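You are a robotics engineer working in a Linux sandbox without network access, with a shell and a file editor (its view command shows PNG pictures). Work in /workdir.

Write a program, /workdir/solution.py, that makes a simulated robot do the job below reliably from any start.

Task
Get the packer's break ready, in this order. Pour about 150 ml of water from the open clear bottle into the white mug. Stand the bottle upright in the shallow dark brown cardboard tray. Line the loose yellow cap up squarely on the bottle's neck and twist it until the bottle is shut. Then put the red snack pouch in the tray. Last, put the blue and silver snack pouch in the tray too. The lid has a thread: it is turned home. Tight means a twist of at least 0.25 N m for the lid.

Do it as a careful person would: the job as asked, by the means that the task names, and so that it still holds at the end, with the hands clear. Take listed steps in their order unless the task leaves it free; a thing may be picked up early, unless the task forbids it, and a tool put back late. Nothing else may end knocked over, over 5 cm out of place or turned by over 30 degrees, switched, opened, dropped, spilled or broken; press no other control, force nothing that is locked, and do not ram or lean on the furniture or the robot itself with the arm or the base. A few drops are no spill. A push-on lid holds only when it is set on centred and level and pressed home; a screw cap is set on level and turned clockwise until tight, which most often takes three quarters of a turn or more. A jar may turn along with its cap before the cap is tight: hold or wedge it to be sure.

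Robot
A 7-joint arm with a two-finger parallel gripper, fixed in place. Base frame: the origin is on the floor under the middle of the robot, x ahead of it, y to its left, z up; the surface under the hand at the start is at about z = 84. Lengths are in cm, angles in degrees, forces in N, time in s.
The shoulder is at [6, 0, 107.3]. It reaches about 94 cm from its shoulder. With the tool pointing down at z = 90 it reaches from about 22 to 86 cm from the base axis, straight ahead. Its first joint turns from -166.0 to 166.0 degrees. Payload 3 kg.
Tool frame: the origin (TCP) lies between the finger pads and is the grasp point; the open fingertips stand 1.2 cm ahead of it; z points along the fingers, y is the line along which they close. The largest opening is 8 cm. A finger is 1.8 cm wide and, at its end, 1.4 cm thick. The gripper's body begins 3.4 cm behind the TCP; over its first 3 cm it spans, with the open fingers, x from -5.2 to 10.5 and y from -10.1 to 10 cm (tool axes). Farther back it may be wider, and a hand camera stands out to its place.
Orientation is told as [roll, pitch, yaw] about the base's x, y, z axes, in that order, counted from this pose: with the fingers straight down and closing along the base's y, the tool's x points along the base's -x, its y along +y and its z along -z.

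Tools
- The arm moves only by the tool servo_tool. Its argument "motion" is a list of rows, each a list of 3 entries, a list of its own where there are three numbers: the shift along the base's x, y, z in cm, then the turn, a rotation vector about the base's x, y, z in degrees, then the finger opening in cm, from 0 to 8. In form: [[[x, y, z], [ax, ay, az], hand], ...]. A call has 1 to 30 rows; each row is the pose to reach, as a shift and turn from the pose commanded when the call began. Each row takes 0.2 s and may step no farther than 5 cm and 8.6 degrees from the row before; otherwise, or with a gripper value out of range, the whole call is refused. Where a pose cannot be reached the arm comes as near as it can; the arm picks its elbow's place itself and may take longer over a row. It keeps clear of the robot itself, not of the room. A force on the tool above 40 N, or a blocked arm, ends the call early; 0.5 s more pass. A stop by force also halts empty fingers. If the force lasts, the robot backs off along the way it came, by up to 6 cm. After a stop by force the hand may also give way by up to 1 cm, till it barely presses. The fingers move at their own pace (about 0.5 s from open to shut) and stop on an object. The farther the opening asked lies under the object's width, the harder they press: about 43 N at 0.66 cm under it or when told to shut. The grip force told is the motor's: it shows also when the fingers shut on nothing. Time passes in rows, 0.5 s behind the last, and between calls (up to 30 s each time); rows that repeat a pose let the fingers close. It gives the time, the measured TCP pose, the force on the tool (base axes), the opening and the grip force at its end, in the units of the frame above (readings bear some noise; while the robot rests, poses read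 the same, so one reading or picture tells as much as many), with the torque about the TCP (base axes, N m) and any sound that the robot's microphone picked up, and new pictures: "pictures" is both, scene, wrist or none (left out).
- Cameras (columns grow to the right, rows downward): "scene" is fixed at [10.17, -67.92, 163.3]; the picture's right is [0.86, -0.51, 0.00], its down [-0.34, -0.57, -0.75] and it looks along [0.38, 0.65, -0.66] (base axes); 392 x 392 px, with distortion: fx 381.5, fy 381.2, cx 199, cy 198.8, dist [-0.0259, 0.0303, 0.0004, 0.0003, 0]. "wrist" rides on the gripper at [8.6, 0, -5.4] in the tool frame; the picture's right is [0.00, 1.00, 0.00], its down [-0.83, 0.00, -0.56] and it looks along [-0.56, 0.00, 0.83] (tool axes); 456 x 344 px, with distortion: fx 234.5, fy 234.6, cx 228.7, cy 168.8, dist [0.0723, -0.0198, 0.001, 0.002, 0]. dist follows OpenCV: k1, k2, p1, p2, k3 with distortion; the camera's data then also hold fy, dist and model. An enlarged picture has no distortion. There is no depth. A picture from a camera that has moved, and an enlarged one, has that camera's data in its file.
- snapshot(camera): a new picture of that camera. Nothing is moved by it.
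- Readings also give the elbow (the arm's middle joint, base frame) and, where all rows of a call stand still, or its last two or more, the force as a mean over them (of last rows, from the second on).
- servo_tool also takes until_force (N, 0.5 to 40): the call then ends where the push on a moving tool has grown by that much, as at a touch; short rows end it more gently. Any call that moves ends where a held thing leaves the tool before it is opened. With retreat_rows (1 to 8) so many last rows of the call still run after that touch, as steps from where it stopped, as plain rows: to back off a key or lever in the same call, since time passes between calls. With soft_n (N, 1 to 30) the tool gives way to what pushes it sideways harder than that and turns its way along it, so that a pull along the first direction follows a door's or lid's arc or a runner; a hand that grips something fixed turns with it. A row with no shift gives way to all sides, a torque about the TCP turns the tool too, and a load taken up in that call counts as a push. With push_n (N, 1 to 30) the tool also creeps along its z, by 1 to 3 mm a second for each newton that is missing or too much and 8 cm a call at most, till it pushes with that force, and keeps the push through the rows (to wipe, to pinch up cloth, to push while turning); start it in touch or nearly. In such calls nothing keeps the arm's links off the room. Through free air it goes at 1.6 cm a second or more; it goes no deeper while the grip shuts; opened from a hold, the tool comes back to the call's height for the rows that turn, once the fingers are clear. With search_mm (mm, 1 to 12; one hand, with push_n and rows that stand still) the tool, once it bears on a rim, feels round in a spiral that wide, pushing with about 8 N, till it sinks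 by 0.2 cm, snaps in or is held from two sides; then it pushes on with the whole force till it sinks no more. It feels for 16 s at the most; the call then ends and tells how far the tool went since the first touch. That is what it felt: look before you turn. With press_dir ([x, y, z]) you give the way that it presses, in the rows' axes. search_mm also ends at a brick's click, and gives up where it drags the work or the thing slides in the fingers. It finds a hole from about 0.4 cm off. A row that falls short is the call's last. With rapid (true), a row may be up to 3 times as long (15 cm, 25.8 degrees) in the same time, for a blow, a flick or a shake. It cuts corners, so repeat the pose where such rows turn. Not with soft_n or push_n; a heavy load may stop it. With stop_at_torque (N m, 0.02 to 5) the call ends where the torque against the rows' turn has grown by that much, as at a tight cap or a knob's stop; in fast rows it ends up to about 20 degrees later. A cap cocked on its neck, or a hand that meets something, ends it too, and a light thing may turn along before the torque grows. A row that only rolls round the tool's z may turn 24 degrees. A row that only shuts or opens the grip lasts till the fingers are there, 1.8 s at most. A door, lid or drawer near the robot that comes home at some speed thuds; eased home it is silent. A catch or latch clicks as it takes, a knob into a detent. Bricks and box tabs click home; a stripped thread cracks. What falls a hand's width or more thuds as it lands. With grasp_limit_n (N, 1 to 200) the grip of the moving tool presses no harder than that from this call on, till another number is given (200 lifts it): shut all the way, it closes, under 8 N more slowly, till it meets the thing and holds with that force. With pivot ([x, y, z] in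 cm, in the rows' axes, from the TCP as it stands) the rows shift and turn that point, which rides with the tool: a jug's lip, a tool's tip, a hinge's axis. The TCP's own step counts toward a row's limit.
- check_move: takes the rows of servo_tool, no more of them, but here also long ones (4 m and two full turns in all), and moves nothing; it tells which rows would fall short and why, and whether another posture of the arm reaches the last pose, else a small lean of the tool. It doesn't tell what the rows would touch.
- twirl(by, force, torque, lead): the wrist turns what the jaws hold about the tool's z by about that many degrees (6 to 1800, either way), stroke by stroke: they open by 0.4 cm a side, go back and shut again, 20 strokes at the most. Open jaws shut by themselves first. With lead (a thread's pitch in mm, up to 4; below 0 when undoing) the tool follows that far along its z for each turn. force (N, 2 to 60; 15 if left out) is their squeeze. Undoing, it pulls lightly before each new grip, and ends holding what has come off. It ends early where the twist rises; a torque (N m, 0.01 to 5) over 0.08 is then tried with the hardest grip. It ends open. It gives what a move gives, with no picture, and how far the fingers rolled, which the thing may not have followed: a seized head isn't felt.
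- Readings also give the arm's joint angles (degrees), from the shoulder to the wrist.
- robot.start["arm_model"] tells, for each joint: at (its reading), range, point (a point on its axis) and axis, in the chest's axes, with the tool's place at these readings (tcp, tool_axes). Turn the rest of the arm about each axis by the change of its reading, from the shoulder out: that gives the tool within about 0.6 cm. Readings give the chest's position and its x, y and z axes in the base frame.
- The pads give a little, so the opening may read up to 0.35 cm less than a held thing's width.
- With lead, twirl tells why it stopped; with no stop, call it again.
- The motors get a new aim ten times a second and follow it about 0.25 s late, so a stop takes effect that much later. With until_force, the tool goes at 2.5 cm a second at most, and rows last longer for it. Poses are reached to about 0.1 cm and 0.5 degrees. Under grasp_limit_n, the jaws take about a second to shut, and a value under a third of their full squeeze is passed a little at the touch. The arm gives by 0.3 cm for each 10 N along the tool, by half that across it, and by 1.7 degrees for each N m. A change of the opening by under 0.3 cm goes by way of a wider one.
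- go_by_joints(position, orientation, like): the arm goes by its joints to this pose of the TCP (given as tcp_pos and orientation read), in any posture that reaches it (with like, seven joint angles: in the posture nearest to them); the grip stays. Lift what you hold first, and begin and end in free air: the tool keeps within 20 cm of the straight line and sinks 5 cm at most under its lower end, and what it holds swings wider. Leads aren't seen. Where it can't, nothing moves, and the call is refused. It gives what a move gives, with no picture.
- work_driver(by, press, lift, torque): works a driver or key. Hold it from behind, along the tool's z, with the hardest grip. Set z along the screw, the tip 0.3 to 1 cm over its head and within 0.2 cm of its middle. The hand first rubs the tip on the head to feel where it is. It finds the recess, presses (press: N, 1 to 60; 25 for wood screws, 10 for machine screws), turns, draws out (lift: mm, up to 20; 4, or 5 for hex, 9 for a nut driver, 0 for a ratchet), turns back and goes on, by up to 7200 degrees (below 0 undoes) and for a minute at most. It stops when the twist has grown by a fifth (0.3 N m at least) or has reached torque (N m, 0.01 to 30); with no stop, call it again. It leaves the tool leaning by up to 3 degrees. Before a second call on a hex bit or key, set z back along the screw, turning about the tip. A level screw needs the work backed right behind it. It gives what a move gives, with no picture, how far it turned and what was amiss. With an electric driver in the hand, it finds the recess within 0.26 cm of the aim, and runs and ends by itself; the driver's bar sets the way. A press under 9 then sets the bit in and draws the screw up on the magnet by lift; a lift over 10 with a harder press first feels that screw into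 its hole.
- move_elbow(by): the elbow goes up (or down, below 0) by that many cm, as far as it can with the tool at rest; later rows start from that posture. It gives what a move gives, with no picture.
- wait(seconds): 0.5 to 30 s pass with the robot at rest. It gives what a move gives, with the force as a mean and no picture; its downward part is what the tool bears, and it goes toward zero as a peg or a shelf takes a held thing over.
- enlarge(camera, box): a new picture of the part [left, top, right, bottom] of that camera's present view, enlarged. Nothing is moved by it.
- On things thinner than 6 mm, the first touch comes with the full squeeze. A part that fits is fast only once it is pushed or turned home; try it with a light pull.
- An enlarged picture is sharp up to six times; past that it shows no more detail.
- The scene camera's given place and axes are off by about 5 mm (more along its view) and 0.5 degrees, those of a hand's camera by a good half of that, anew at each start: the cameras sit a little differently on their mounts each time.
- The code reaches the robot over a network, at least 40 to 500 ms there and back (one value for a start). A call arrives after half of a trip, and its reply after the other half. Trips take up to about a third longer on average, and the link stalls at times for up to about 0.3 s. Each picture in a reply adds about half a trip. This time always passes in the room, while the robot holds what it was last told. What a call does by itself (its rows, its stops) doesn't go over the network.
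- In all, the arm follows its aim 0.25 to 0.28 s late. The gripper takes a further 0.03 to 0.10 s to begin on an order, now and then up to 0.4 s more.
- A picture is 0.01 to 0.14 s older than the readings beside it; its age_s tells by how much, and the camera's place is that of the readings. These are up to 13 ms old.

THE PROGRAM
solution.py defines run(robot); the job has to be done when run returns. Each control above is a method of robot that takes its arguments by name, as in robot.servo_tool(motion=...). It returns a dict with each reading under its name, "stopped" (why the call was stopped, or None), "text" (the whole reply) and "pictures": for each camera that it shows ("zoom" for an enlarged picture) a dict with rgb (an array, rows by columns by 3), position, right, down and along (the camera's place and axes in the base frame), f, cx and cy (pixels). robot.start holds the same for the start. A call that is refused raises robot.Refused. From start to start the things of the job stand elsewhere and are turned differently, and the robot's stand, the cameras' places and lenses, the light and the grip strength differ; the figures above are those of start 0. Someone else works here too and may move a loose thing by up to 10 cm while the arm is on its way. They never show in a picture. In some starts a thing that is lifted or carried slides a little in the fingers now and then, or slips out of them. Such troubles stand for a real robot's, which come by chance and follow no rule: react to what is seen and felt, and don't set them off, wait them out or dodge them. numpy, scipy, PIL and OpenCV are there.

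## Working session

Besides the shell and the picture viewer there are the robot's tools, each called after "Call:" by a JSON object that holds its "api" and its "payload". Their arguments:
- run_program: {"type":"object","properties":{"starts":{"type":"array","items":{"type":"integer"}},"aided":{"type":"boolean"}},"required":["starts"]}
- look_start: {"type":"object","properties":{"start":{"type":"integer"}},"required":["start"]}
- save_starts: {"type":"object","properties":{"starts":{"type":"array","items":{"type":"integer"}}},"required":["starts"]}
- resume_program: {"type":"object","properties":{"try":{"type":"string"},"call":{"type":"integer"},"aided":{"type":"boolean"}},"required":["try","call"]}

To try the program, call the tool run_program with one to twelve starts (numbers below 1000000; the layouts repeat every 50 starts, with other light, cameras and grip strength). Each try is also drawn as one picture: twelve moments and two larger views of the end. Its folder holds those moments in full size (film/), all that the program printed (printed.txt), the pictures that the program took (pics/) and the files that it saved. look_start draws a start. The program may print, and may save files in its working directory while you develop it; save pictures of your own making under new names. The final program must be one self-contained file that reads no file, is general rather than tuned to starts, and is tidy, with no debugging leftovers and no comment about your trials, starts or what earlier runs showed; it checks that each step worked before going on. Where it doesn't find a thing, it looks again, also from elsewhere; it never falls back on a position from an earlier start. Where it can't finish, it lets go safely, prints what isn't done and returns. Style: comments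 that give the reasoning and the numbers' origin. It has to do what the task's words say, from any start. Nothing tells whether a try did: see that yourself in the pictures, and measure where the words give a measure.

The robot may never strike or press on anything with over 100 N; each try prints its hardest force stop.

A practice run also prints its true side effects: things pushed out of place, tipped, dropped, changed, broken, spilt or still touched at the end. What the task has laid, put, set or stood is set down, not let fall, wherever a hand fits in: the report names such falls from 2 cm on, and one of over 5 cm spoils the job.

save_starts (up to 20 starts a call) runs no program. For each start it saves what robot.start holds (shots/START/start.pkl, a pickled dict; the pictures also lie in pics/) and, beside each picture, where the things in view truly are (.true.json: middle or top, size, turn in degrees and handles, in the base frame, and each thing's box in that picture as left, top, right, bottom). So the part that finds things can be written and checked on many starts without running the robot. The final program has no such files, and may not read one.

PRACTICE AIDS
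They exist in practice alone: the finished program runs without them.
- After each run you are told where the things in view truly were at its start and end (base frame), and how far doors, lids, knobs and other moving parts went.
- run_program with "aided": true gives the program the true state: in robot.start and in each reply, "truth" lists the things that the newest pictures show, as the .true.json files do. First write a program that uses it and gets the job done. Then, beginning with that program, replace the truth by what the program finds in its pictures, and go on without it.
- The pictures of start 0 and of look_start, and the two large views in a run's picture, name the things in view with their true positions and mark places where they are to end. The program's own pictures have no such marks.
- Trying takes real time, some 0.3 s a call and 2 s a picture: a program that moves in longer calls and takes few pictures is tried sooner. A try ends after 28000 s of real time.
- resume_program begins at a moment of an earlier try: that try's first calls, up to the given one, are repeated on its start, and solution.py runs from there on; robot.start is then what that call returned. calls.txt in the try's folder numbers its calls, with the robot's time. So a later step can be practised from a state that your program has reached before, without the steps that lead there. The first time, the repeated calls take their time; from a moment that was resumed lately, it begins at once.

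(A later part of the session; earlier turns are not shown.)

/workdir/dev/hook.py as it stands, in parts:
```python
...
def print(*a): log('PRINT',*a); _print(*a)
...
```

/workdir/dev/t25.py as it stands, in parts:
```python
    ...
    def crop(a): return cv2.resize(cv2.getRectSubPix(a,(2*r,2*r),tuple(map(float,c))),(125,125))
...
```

Call:
{"api": "run_program", "payload": {"starts": [40,41,42,43,44,45,46,47,48,49], "aided": false}}

```text
start 40: the program ran to its end; ended at 721 s after 318 calls; force stops 0; side effects: none; picture: runs/044_start40/film.png
truly, at the start (base frame, cm): water bottle middle [36.0, 26.4, 94.6], turned -30.0 degrees; mug middle [52.0, 32.8, 88.7], turned -170.0 degrees; card tray inside top [64.3, 45.8, 84.4], turned 150.0 degrees; snack pouch middle [47.0, 51.6, 91.1], turned -45.0 degrees; card tray middle [64.3, 45.8, 86.7], turned 150.0 degrees; snack pouch middle [49.7, 18.0, 89.5], turned 32.0 degrees
truly, at the end (base frame, cm): water bottle middle [68.7, 40.2, 95.0], turned 127.0 degrees; mug middle [52.0, 32.8, 88.7], turned -170.0 degrees; card tray inside top [64.4, 45.6, 84.4], turned 150.0 degrees; snack pouch middle [64.0, 46.0, 91.4], turned -133.0 degrees; card tray middle [64.4, 45.6, 86.7], turned 150.0 degrees; snack pouch middle [60.0, 50.7, 89.9], turned 55.0 degrees; lid middle [68.7, 40.2, 105.4], turned 124.0 degrees; huge carton right flap middle [38.6, 90.4, 97.5], turned to 241.0 degrees (shut 0.0, open 150.0); wide carton right flap middle [38.8, 92.1, 104.0], turned to 226.2 degrees (shut 0.0, open 150.0); ochre carton right flap middle [36.6, 92.3, 110.3], turned to 217.2 degrees (shut 0.0, open 150.0); small carton left flap middle [80.5, 24.9, 99.0], turned to 108.0 degrees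 (shut 0.0, open 110.0); large carton right flap middle [35.3, 94.2, 113.9], turned to 214.3 degrees (shut 0.0, open 150.0)
truly, parts that move: small carton left flap turns from 0 (shut) to 110 (open) degrees: 108 at the start, 108 to 108 on the way, 108 at the end; small carton front flap turns from 0 (shut) to 110 (open) degrees: 104 at the start, 104 to 104 on the way, 104 at the end; small carton back flap turns from 0 (shut) to 110 (open) degrees: 102 at the start, 102 to 102 on the way, 102 at the end; small carton right flap turns from 0 (shut) to 110 (open) degrees: 98 at the start, 98 to 98 on the way, 98 at the end; ctrl key slides from 0 (shut) to 3 (open) mm: -0 at the start, -0 to -0 on the way, -0 at the end; alt key slides from 0 (shut) to 3 (open) mm: -0 at the start, -0 to -0 on the way, -0 at the end; shift key slides from 0 (shut) to 3 (open) mm: -0 at the start, -0 to -0 on the way, -0 at the end; caps key slides from 0 (shut) to 3 (open) mm: -0 at the start, -0 to -0 on the way, -0 at the end
Poured 145 ml, by weight.
Turned the cap home with 0.33 N m.
The break is ready.

start 41: the program ran to its end; ended at 1055 s after 440 calls; force stops 0; side effects: none; picture: runs/044_start41/film.png
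truly, at the start (base frame, cm): water bottle middle [35.0, 43.8, 94.6], turned -61.0 degrees; mug middle [40.9, 31.1, 88.7], turned -134.0 degrees; card tray inside top [63.7, 38.8, 84.4], turned -8.0 degrees; snack pouch middle [36.6, 60.5, 91.1], turned 95.0 degrees; card tray middle [63.7, 38.8, 86.7], turned -8.0 degrees; snack pouch middle [69.3, -1.7, 89.5], turned -93.0 degrees; lid middle [22.6, 43.8, 84.6], turned -45.0 degrees
truly, at the end (base frame, cm): water bottle middle [69.8, 35.1, 95.0], turned -112.0 degrees; mug middle [40.9, 31.1, 88.7], turned -134.0 degrees; card tray inside top [63.8, 38.8, 84.4], turned -8.0 degrees; snack pouch middle [62.9, 39.3, 91.4], turned 92.0 degrees; card tray middle [63.8, 38.8, 86.7], turned -8.0 degrees; snack pouch middle [57.0, 37.0, 89.9], turned 87.0 degrees; lid middle [69.8, 35.1, 105.4], turned 163.0 degrees; small carton left flap middle [73.4, 24.9, 99.0], turned to 108.0 degrees (shut 0.0, open 110.0); small carton back flap middle [84.6, 23.2, 99.5], turned to 102.0 degrees (shut 0.0, open 110.0); small carton front flap middle [75.1, 13.6, 99.5], turned to 104.0 degrees (shut 0.0, open 110.0)
truly, parts that move: small carton front flap turns from 0 (shut) to 110 (open) degrees: 104 at the start, 104 to 104 on the way, 104 at the end; small carton left flap turns from 0 (shut) to 110 (open) degrees: 108 at the start, 108 to 108 on the way, 108 at the end; small carton right flap turns from 0 (shut) to 110 (open) degrees: 98 at the start, 98 to 98 on the way, 98 at the end; small carton back flap turns from 0 (shut) to 110 (open) degrees: 102 at the start, 102 to 102 on the way, 102 at the end; ochre carton right flap turns from 0 (shut) to 150 (open) degrees: 217.2 at the start, 217.2 to 217.2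 on the way, 217.2 at the end; huge carton right flap turns from 0 (shut) to 150 (open) degrees: 241 at the start, 241 to 241 on the way, 241 at the end; wide carton right flap turns from 0 (shut) to 150 (open) degrees: 226.2 at the start, 226.2 to 226.2 on the way, 226.2 at the end; ctrl key slides from 0 (shut) to 3 (open) mm: -0 at the start, -0 to -0 on the way, -0 at the end
Poured 147 ml, by weight.
Turned the cap home with 0.33 N m.
Trouble: the blue is not in the fingers
Trouble: the blue is not in the fingers
The break is ready.

start 42: the program ran to its end; ended at 853 s after 354 calls; force stops 0; side effects: none; picture: runs/044_start42/film.png
truly, at the start (base frame, cm): water bottle middle [22.8, 38.7, 94.6], turned -100.0 degrees; mug middle [36.0, 29.3, 88.7], turned 72.0 degrees; card tray inside top [68.9, 61.2, 84.4], turned 153.0 degrees; snack pouch middle [45.4, 70.5, 91.1], turned 111.0 degrees; card tray middle [68.9, 61.2, 86.7], turned 153.0 degrees; snack pouch middle [23.1, 23.3, 89.5], turned 142.0 degrees; lid middle [15.5, 43.8, 84.6], turned -45.0 degrees
truly, at the end (base frame, cm): water bottle middle [75.1, 60.8, 95.0], turned -43.0 degrees; mug middle [36.0, 29.3, 88.7], turned 72.0 degrees; card tray inside top [68.6, 61.2, 84.4], turned 153.0 degrees; snack pouch middle [68.0, 62.2, 91.4], turned 91.0 degrees; card tray middle [68.6, 61.2, 86.7], turned 153.0 degrees; snack pouch middle [62.4, 61.7, 89.9], turned -88.0 degrees; lid middle [75.1, 60.8, 105.4], turned -168.0 degrees; wide carton right flap middle [24.6, 92.1, 104.0], turned to 226.2 degrees (shut 0.0, open 150.0); small carton left flap middle [66.3, 24.9, 99.0], turned to 108.0 degrees (shut 0.0, open 110.0); ochre carton right flap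 middle [22.4, 92.3, 110.3], turned to 217.2 degrees (shut 0.0, open 150.0)
truly, parts that move: small carton front flap turns from 0 (shut) to 110 (open) degrees: 104 at the start, 104 to 104 on the way, 104 at the end; small carton left flap turns from 0 (shut) to 110 (open) degrees: 108 at the start, 108 to 108 on the way, 108 at the end; small carton back flap turns from 0 (shut) to 110 (open) degrees: 102 at the start, 102 to 102 on the way, 102 at the end; small carton right flap turns from 0 (shut) to 110 (open) degrees: 98 at the start, 98 to 98 on the way, 98 at the end; ctrl key slides from 0 (shut) to 3 (open) mm: -0 at the start, -0 to -0 on the way, -0 at the end; shift key slides from 0 (shut) to 3 (open) mm: -0 at the start, -0 to -0 on the way, -0 at the end; caps key slides from 0 (shut) to 3 (open) mm: -0 at the start, -0 to -0 on the way, -0 at the end; tab key slides from 0 (shut) to 3 (open) mm: -0 at the start, -0 to -0 on the way, -0 at the end
Trouble: the bottle has slid in the fingers
Poured 153 ml, by weight.
Turned the cap home with 0.33 N m.
The break is ready.

start 43: the program ran to its end; ended at 821 s after 361 calls; force stops 0; side effects: none; picture: runs/044_start43/film.png
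truly, at the start (base frame, cm): water bottle middle [20.6, 33.7, 94.6], turned 80.0 degrees; mug middle [37.7, 27.0, 88.7], turned 49.0 degrees; card tray inside top [41.9, 66.0, 84.4], turned 156.0 degrees; snack pouch middle [33.1, 50.5, 91.1], turned -138.0 degrees; card tray middle [41.9, 66.0, 86.7], turned 156.0 degrees; snack pouch middle [54.1, 9.0, 89.5], turned -26.0 degrees; lid middle [15.6, 43.8, 84.6], turned -45.0 degrees
truly, at the end (base frame, cm): water bottle middle [46.7, 61.0, 95.0], turned -105.0 degrees; mug middle [37.7, 27.0, 88.7], turned 49.0 degrees; card tray inside top [41.9, 66.0, 84.4], turned 156.0 degrees; snack pouch middle [41.0, 67.0, 91.4], turned 80.0 degrees; card tray middle [41.9, 66.0, 86.7], turned 156.0 degrees; snack pouch middle [34.7, 66.3, 89.9], turned 79.0 degrees; lid middle [46.7, 61.0, 105.4], turned 145.0 degrees; huge carton right flap middle [24.4, 90.4, 97.5], turned to 241.0 degrees (shut 0.0, open 150.0); wide carton right flap middle [24.7, 92.1, 104.0], turned to 226.2 degrees (shut 0.0, open 150.0); ochre carton right flap middle [22.5, 92.3, 110.3], turned to 217.2 degrees (shut 0.0, open 150.0); large carton right flap middle [21.2, 94.2, 113.9], turned to 214.3 degrees (shut 0.0, open 150.0); tall carton right flap middle [19.5, 95.8, 117.8], turned to 213.3 degrees (shut 0.0, open 150.0)
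truly, parts that move: small carton front flap turns from 0 (shut) to 110 (open) degrees: 104 at the start, 104 to 104 on the way, 104 at the end; small carton left flap turns from 0 (shut) to 110 (open) degrees: 108 at the start, 108 to 108 on the way, 108 at the end; small carton back flap turns from 0 (shut) to 110 (open) degrees: 102 at the start, 102 to 102 on the way, 102 at the end; small carton right flap turns from 0 (shut) to 110 (open) degrees: 98 at the start, 98 to 98 on the way, 98 at the end; ochre carton right flap turns from 0 (shut) to 150 (open) degrees: 217.2 at the start, 217.2 to 217.2 on the way, 217.2 at the end; wide carton right flap turns from 0 (shut) to 150 (open) degrees: 226.2 at the start, 226.2 to 226.2 on the way, 226.2 at the end; huge carton right flap turns from 0 (shut) to 150 (open) degrees: 241 at the start, 241 to 241 on the way, 241 at the end; large carton right flap turns from 0 (shut) to 150 (open) degrees: 214.3 at the start, 214.3 to 214.3 on the way, 214.3 at the end
Poured 148 ml, by weight.
Trouble: the bottle has slid in the fingers
Turned the cap home with 0.33 N m.
The break is ready.

start 44: the program ran to its end; ended at 729 s after 279 calls; force stops 0; side effects: none; picture: runs/044_start44/film.png
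truly, at the start (base frame, cm): water bottle middle [41.4, 4.3, 94.6], turned 21.0 degrees; mug middle [42.8, -13.4, 88.7], turned -85.0 degrees; card tray inside top [71.0, 6.1, 84.4], turned 104.0 degrees; snack pouch middle [86.1, 3.8, 91.1], turned -81.0 degrees; card tray middle [71.0, 6.1, 86.7], turned 104.0 degrees; snack pouch middle [38.7, -28.0, 89.5], turned 162.0 degrees; lid middle [47.0, 15.0, 84.6], turned -90.0 degrees
truly, at the end (base frame, cm): water bottle middle [66.7, 11.6, 95.0], turned 52.0 degrees; mug middle [42.8, -13.4, 88.7], turned -85.0 degrees; card tray inside top [70.9, 6.3, 84.4], turned 103.0 degrees; snack pouch middle [70.5, 5.2, 91.4], turned 34.0 degrees; card tray middle [70.9, 6.3, 86.7], turned 103.0 degrees; snack pouch middle [74.9, 0.6, 89.9], turned -162.0 degrees; lid middle [66.7, 11.6, 105.4], turned 40.0 degrees; small carton left flap middle [69.5, -34.3, 99.0], turned to 108.0 degrees (shut 0.0, open 110.0); small carton front flap middle [62.7, -43.5, 99.5], turned to 104.0 degrees (shut 0.0, open 110.0); small carton back flap middle [76.2, -43.5, 99.5], turned to 102.0 degrees (shut 0.0, open 110.0); small carton middle [69.5, -43.5, 90.2], turned -90.0 degrees; small carton right flap middle [69.5, -52.2, 99.1], turned to 98.0 degrees (shut 0.0, open 110.0)
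truly, parts that move: tall carton front flap turns from 0 (shut) to 150 (open) degrees: 211.3 at the start, 211.3 to 211.3 on the way, 211.3 at the end; large carton front flap turns from 0 (shut) to 150 (open) degrees: 213.3 at the start, 213.3 to 213.3 on the way, 213.3 at the end; ochre carton front flap turns from 0 (shut) to 150 (open) degrees: 218.2 at the start, 218.2 to 218.2 on the way, 218.2 at the end; tall carton right flap turns from 0 (shut) to 150 (open) degrees: 213.3 at the start, 213.3 to 213.3 on the way, 213.3 at the end; large carton right flap turns from 0 (shut) to 150 (open) degrees: 214.3 at the start, 214.3 to 214.3 on the way, 214.3 at the end; ochre carton right flap turns from 0 (shut) to 150 (open) degrees: 217.2 at the start, 217.2 to 217.2 on the way, 217.2 at the end; huge carton right flap turns from 0 (shut) to 150 (open) degrees: 241 at the start, 241 to 241 on the way, 241 at the end; wide carton right flap turns from 0 (shut) to 150 (open) degrees: 226.2 at the start, 226.2 to 226.2 on the way, 226.2 at the end
Poured 147 ml, by weight.
Turned the cap home with 0.33 N m.
The break is ready.

start 45: the program ran to its end; ended at 640 s after 300 calls; force stops 0; side effects: none; picture: runs/044_start45/film.png
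truly, at the start (base frame, cm): water bottle middle [33.6, 33.4, 94.6], turned -62.0 degrees; mug middle [31.3, 46.8, 88.7], turned 164.0 degrees; card tray inside top [38.0, 73.9, 84.4], turned 147.0 degrees; snack pouch middle [15.3, 70.7, 91.1], turned -126.0 degrees; card tray middle [38.0, 73.9, 86.7], turned 147.0 degrees; snack pouch middle [61.5, 47.5, 89.5], turned -159.0 degrees; lid middle [10.0, 42.0, 84.6], turned 0.0 degrees
truly, at the end (base frame, cm): water bottle middle [42.2, 67.9, 95.0], turned -111.0 degrees; mug middle [31.3, 46.8, 88.7], turned 164.0 degrees; snack pouch middle [35.0, 79.0, 91.4], turned 124.0 degrees; card tray middle [38.2, 73.6, 86.7], turned 147.0 degrees; snack pouch middle [31.8, 74.3, 89.9], turned 119.0 degrees; small carton left flap middle [59.3, 64.5, 99.0], turned to 108.0 degrees (shut 0.0, open 110.0)
truly, parts that move: small carton front flap turns from 0 (shut) to 110 (open) degrees: 104 at the start, 104 to 104 on the way, 104 at the end; small carton left flap turns from 0 (shut) to 110 (open) degrees: 108 at the start, 108 to 108 on the way, 108 at the end; small carton right flap turns from 0 (shut) to 110 (open) degrees: 98 at the start, 98 to 98 on the way, 98 at the end; small carton back flap turns from 0 (shut) to 110 (open) degrees: 102 at the start, 102 to 102 on the way, 102 at the end; ctrl key slides from 0 (shut) to 3 (open) mm: -0 at the start, -0 to -0 on the way, -0 at the end; alt key slides from 0 (shut) to 3 (open) mm: -0 at the start, -0 to -0 on the way, -0 at the end; shift key slides from 0 (shut) to 3 (open) mm: -0 at the start, -0 to -0 on the way, -0 at the end; caps key slides from 0 (shut) to 3 (open) mm: -0 at the start, -0 to -0 on the way, -0 at the end
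Poured 152 ml, by weight.
Turned the cap home with 0.33 N m.
The break is ready.

start 46: the program ran to its end; ended at 722 s after 317 calls; force stops 0; side effects: none; picture: runs/044_start46/film.png
truly, at the start (base frame, cm): water bottle middle [49.8, 23.4, 94.6], turned -22.0 degrees; mug middle [32.0, 26.9, 88.7], turned 131.0 degrees; card tray inside top [84.4, 25.2, 84.4], turned -156.0 degrees; snack pouch middle [57.4, 48.0, 91.1], turned -93.0 degrees; card tray middle [84.4, 25.2, 86.7], turned -156.0 degrees; snack pouch middle [44.9, 33.9, 89.5], turned -116.0 degrees; lid middle [37.0, 55.0, 84.6], turned -90.0 degrees
truly, at the end (base frame, cm): water bottle middle [90.8, 25.3, 95.0], turned 98.0 degrees; mug middle [32.0, 26.9, 88.7], turned 131.0 degrees; card tray inside top [84.4, 25.1, 84.4], turned -156.0 degrees; snack pouch middle [83.5, 28.3, 91.4], turned -124.0 degrees; card tray middle [84.4, 25.1, 86.7], turned -156.0 degrees; snack pouch middle [79.6, 21.1, 89.9], turned 179.0 degrees; small carton left flap middle [59.5, 5.7, 99.0], turned to 108.0 degrees (shut 0.0, open 110.0); small carton back flap middle [66.2, -3.5, 99.5], turned to 102.0 degrees (shut 0.0, open 110.0); lid middle [90.8, 25.3, 105.4], turned -24.0 degrees; ctrl key middle [91.8, 4.8, 85.7], slid to -0.0 (shut 0.0, open 0.3); small carton middle [59.5, -3.5, 90.2], turned -90.0 degrees; small carton front flap middle [52.7, -3.5, 99.5], turned to 104.0 degrees (shut 0.0, open 110.0); alt key middle [91.8, 1.9, 85.7], slid to -0.0 (shut 0.0, open 0.3); shift key middle [93.7, 4.1, 85.7], slid to -0.0 (shut 0.0, open 0.3); small carton right flap middle [59.5, -12.2, 99.1], turned to 98.0 degrees (shut 0.0, open 110.0); z key middle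 [93.7, 1.0, 85.7], slid to -0.0 (shut 0.0, open 0.3)
truly, parts that move: medium carton left flap turns from 0 (shut) to 132 (open) degrees: 132 at the start, 132 to 132 on the way, 132 at the end; small carton right flap turns from 0 (shut) to 110 (open) degrees: 98 at the start, 98 to 98 on the way, 98 at the end; small carton front flap turns from 0 (shut) to 110 (open) degrees: 104 at the start, 104 to 104 on the way, 104 at the end; small carton back flap turns from 0 (shut) to 110 (open) degrees: 102 at the start, 102 to 102 on the way, 102 at the end; small carton left flap turns from 0 (shut) to 110 (open) degrees: 108 at the start, 108 to 108 on the way, 108 at the end; ctrl key slides from 0 (shut) to 3 (open) mm: -0 at the start, -0 to -0 on the way, -0 at the end; alt key slides from 0 (shut) to 3 (open) mm: -0 at the start, -0 to -0 on the way, -0 at the end; shift key slides from 0 (shut) to 3 (open) mm: -0 at the start, -0 to -0 on the way, -0 at the end
Poured 147 ml, by weight.
Turned the cap home with 0.33 N m.
The break is ready.

start 47: the program ran to its end; ended at 707 s after 314 calls; force stops 0; side effects: none; picture: runs/044_start47/film.png
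truly, at the start (base frame, cm): water bottle middle [26.9, 36.3, 94.6], turned 117.0 degrees; mug middle [34.9, 23.5, 88.7], turned 113.0 degrees; card tray inside top [56.2, 56.1, 84.4], turned -2.0 degrees; snack pouch middle [32.3, 53.1, 91.1], turned 138.0 degrees; card tray middle [56.2, 56.1, 86.7], turned -2.0 degrees; snack pouch middle [59.2, 8.6, 89.5], turned 178.0 degrees; small carton left flap middle [66.3, 24.9, 99.0], turned to 108.0 degrees (shut 0.0, open 110.0); lid middle [15.6, 43.8, 84.6], turned -45.0 degrees
truly, at the end (base frame, cm): water bottle middle [49.7, 59.3, 95.0], turned -108.0 degrees; mug middle [34.9, 23.5, 88.7], turned 113.0 degrees; card tray inside top [56.0, 56.3, 84.4], turned -2.0 degrees; snack pouch middle [56.4, 55.9, 91.4], turned -135.0 degrees; card tray middle [56.0, 56.3, 86.7], turned -2.0 degrees; snack pouch middle [62.4, 52.9, 89.9], turned -135.0 degrees; small carton left flap middle [66.3, 24.9, 99.0], turned to 108.0 degrees (shut 0.0, open 110.0); small carton back flap middle [77.6, 23.1, 99.5], turned to 102.0 degrees (shut 0.0, open 110.0); small carton front flap middle [68.0, 13.6, 99.5], turned to 104.0 degrees (shut 0.0, open 110.0); small carton middle [72.8, 18.4, 90.2], turned -45.0 degrees; small carton right flap middle [79.0, 12.2, 99.1], turned to 98.0 degrees (shut 0.0, open 110.0)
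truly, parts that move: small carton left flap turns from 0 (shut) to 110 (open) degrees: 108 at the start, 108 to 108 on the way, 108 at the end; small carton front flap turns from 0 (shut) to 110 (open) degrees: 104 at the start, 104 to 104 on the way, 104 at the end; small carton back flap turns from 0 (shut) to 110 (open) degrees: 102 at the start, 102 to 102 on the way, 102 at the end; small carton right flap turns from 0 (shut) to 110 (open) degrees: 98 at the start, 98 to 98 on the way, 98 at the end; huge carton right flap turns from 0 (shut) to 150 (open) degrees: 241 at the start, 241 to 241 on the way, 241 at the end; wide carton right flap turns from 0 (shut) to 150 (open) degrees: 226.2 at the start, 226.2 to 226.2 on the way, 226.2 at the end; ochre carton right flap turns from 0 (shut) to 150 (open) degrees: 217.2 at the start, 217.2 to 217.2 on the way, 217.2 at the end; large carton right flap turns from 0 (shut) to 150 (open) degrees: 214.3 at the start, 214.3 to 214.3 on the way, 214.3 at the end
Poured 149 ml, by weight.
Turned the cap home with 0.33 N m.
The break is ready.

start 48: the program ran to its end; ended at 901 s after 396 calls; force stops 0; side effects: none; picture: runs/044_start48/film.png
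truly, at the start (base frame, cm): water bottle middle [27.6, 32.4, 94.6], turned 19.0 degrees; mug middle [39.0, 42.2, 88.7], turned 2.0 degrees; card tray inside top [66.2, 50.0, 84.4], turned 62.0 degrees; snack pouch middle [37.2, 59.9, 91.1], turned 114.0 degrees; card tray middle [66.2, 50.0, 86.7], turned 62.0 degrees; snack pouch middle [38.3, 18.1, 89.5], turned 157.0 degrees; lid middle [22.6, 43.8, 84.6], turned -45.0 degrees
truly, at the end (base frame, cm): water bottle middle [66.1, 42.9, 95.0], turned 72.0 degrees; mug middle [39.0, 42.2, 88.7], turned 2.0 degrees; card tray inside top [66.6, 49.7, 84.4], turned 61.0 degrees; snack pouch middle [67.3, 56.8, 91.4], turned 73.0 degrees; card tray middle [66.6, 49.7, 86.7], turned 61.0 degrees; snack pouch middle [61.0, 45.9, 89.9], turned -126.0 degrees; lid middle [66.1, 42.9, 105.4], turned 79.0 degrees; huge carton right flap middle [31.5, 90.4, 97.5], turned to 241.0 degrees (shut 0.0, open 150.0); wide carton right flap middle [31.7, 92.1, 104.0], turned to 226.2 degrees (shut 0.0, open 150.0); small carton left flap middle [73.4, 24.9, 99.0], turned to 108.0 degrees (shut 0.0, open 110.0); ochre carton right flap middle [29.5, 92.3, 110.3], turned to 217.2 degrees (shut 0.0, open 150.0); large carton right flap middle [28.2, 94.2, 113.9], turned to 214.3 degrees (shut 0.0, open 150.0)
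truly, parts that move: small carton front flap turns from 0 (shut) to 110 (open) degrees: 104 at the start, 104 to 104 on the way, 104 at the end; small carton left flap turns from 0 (shut) to 110 (open) degrees: 108 at the start, 108 to 108 on the way, 108 at the end; small carton back flap turns from 0 (shut) to 110 (open) degrees: 102 at the start, 102 to 102 on the way, 102 at the end; ochre carton right flap turns from 0 (shut) to 150 (open) degrees: 217.2 at the start, 217.2 to 217.2 on the way, 217.2 at the end; wide carton right flap turns from 0 (shut) to 150 (open) degrees: 226.2 at the start, 226.2 to 226.2 on the way, 226.2 at the end; huge carton right flap turns from 0 (shut) to 150 (open) degrees: 241 at the start, 241 to 241 on the way, 241 at the end; large carton right flap turns from 0 (shut) to 150 (open) degrees: 214.3 at the start, 214.3 to 214.3 on the way, 214.3 at the end; tall carton right flap turns from 0 (shut) to 150 (open) degrees: 213.3 at the start, 213.3 to 213.3 on the way, 213.3 at the end
Poured 165 ml, by weight.
Turned the cap home with 0.3 N m.
The break is ready.

start 49: the program ran to its end; ended at 767 s after 337 calls; force stops 0; side effects: none; picture: runs/044_start49/film.png
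truly, at the start (base frame, cm): water bottle middle [57.6, 18.0, 94.6], turned 65.0 degrees; mug middle [49.1, -6.0, 88.7], turned 175.0 degrees; card tray inside top [94.5, -3.7, 84.4], turned -126.0 degrees; snack pouch middle [61.6, 0.5, 91.1], turned 7.0 degrees; card tray middle [94.5, -3.7, 86.7], turned -126.0 degrees; snack pouch middle [42.4, -30.9, 89.5], turned 39.0 degrees; lid middle [47.0, 15.0, 84.6], turned -90.0 degrees
truly, at the end (base frame, cm): water bottle middle [95.7, 2.3, 95.0], turned 98.0 degrees; mug middle [49.1, -6.0, 88.7], turned 175.0 degrees; card tray inside top [94.2, -3.8, 84.4], turned -127.0 degrees; snack pouch middle [93.6, -4.5, 91.4], turned 124.0 degrees; card tray middle [94.2, -3.8, 86.7], turned -127.0 degrees; snack pouch middle [88.6, -7.4, 89.9], turned 132.0 degrees; lid middle [95.7, 2.3, 105.4], turned 102.0 degrees; huge carton right flap middle [86.2, 41.7, 97.5], turned to 241.0 degrees (shut 0.0, open 150.0); wide carton right flap middle [87.5, 42.7, 104.0], turned to 226.2 degrees (shut 0.0, open 150.0); ochre carton right flap middle [86.1, 44.4, 110.3], turned to 217.2 degrees (shut 0.0, open 150.0); small carton left flap middle [69.5, -34.3, 99.0], turned to 108.0 degrees (shut 0.0, open 110.0); large carton right flap middle [86.6, 46.6, 113.9], turned to 214.3 degrees (shut 0.0, open 150.0)
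truly, parts that move: small carton front flap turns from 0 (shut) to 110 (open) degrees: 104 at the start, 104 to 104 on the way, 104 at the end; tall carton front flap turns from 0 (shut) to 150 (open) degrees: 211.3 at the start, 211.3 to 211.3 on the way, 211.3 at the end; large carton front flap turns from 0 (shut) to 150 (open) degrees: 213.3 at the start, 213.3 to 213.3 on the way, 213.3 at the end; ochre carton right flap turns from 0 (shut) to 150 (open) degrees: 217.2 at the start, 217.2 to 217.2 on the way, 217.2 at the end; wide carton right flap turns from 0 (shut) to 150 (open) degrees: 226.2 at the start, 226.2 to 226.2 on the way, 226.2 at the end; huge carton right flap turns from 0 (shut) to 150 (open) degrees: 241 at the start, 241 to 241 on the way, 241 at the end; large carton right flap turns from 0 (shut) to 150 (open) degrees: 214.3 at the start, 214.3 to 214.3 on the way, 214.3 at the end; tall carton right flap turns from 0 (shut) to 150 (open) degrees: 213.3 at the start, 213.3 to 213.3 on the way, 213.3 at the end
Poured 165 ml, by weight.
Turned the cap home with 0.33 N m.
The break is ready.
```

```bash
cd /workdir; cmp solution.py dev/solution_0826.py && echo same; ls runs | tail -20; ls runs/044_start41 runs/044_start41/film
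```

```text
same
041_start607
042_start607
043_start135
043_start423
043_start607
043_start609
043_start620
043_start701
043_start713
043_start721
044_start40
044_start41
044_start42
044_start43
044_start44
044_start45
044_start46
044_start47
044_start48
044_start49
runs/044_start41:
calls.txt
film
film.png
pics
printed.txt
solution.py

runs/044_start41/film:
00_0s.png
01_24s.png
02_46s.png
03_102s.png
04_146s.png
05_223s.png
06_300s.png
07_373s.png
08_490s.png
09_686s.png
10_872s.png
11_1055s.png
```

View /workdir/runs/044_start41/film.png

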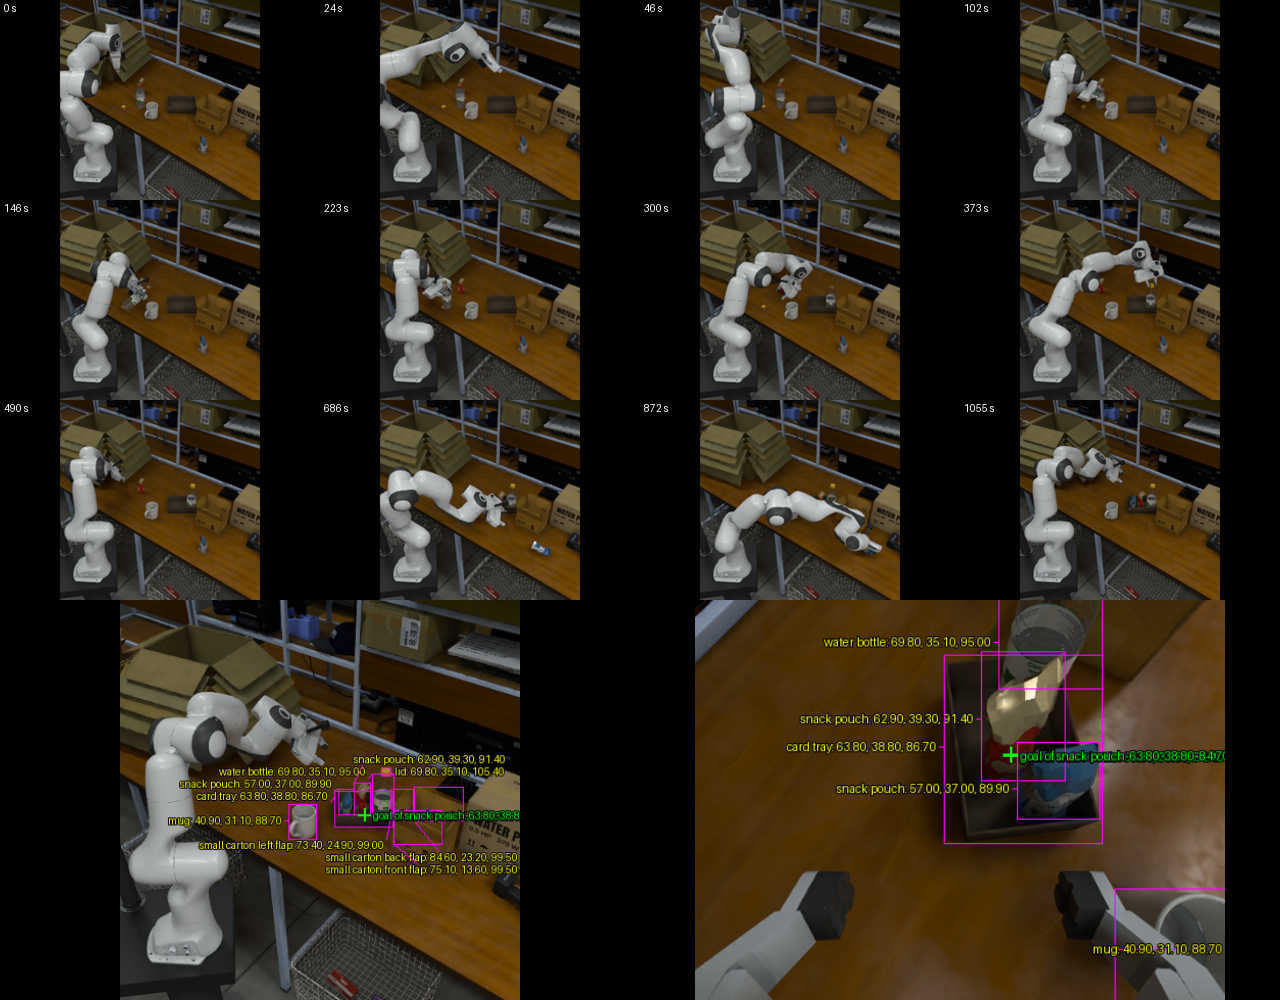

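```bash
cd /workdir; python3 - <<'E'
from PIL import Image, ImageDraw
import glob
ims=[]
for s in range(40,50):
    f=sorted(glob.glob(f'runs/044_start{s}/film/11_*.png'))[0]
    im=Image.open(f).convert('RGB'); print(s,f,im.size)
    ims.append((s,im))
W=Image.new('RGB',(4*480,3*400))
for i,(s,im) in enumerate(ims):
    w,h=im.size
    c=im.crop((int(w*.30),int(h*.30),int(w*.84),int(h*.75))).resize((480,400),Image.LANCZOS)
    ImageDraw.Draw(c).text((4,4),str(s),fill=(255,255,0))
    W.paste(c,((i%4)*480,(i//4)*400))
W.save('dev/ends044.png')
E
for s in 41 45 47 48 49; do echo == $s; cat runs/044_start$s/printed.txt; done
```

```text
40 runs/044_start40/film/11_721s.png (640, 400)
41 runs/044_start41/film/11_1055s.png (640, 400)
42 runs/044_start42/film/11_853s.png (640, 400)
43 runs/044_start43/film/11_821s.png (640, 400)
44 runs/044_start44/film/11_729s.png (640, 400)
45 runs/044_start45/film/11_640s.png (640, 400)
46 runs/044_start46/film/11_722s.png (640, 400)
47 runs/044_start47/film/11_707s.png (640, 400)
48 runs/044_start48/film/11_901s.png (640, 400)
49 runs/044_start49/film/11_767s.png (640, 400)
== 41
Poured 147 ml, by weight.
Turned the cap home with 0.33 N m.
Trouble: the blue is not in the fingers
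Trouble: the blue is not in the fingers
The break is ready.
== 45
Poured 152 ml, by weight.
Turned the cap home with 0.33 N m.
The break is ready.
== 47
Poured 149 ml, by weight.
Turned the cap home with 0.33 N m.
The break is ready.
== 48
Poured 165 ml, by weight.
Turned the cap home with 0.3 N m.
The break is ready.
== 49
Poured 165 ml, by weight.
Turned the cap home with 0.33 N m.
The break is ready.
```

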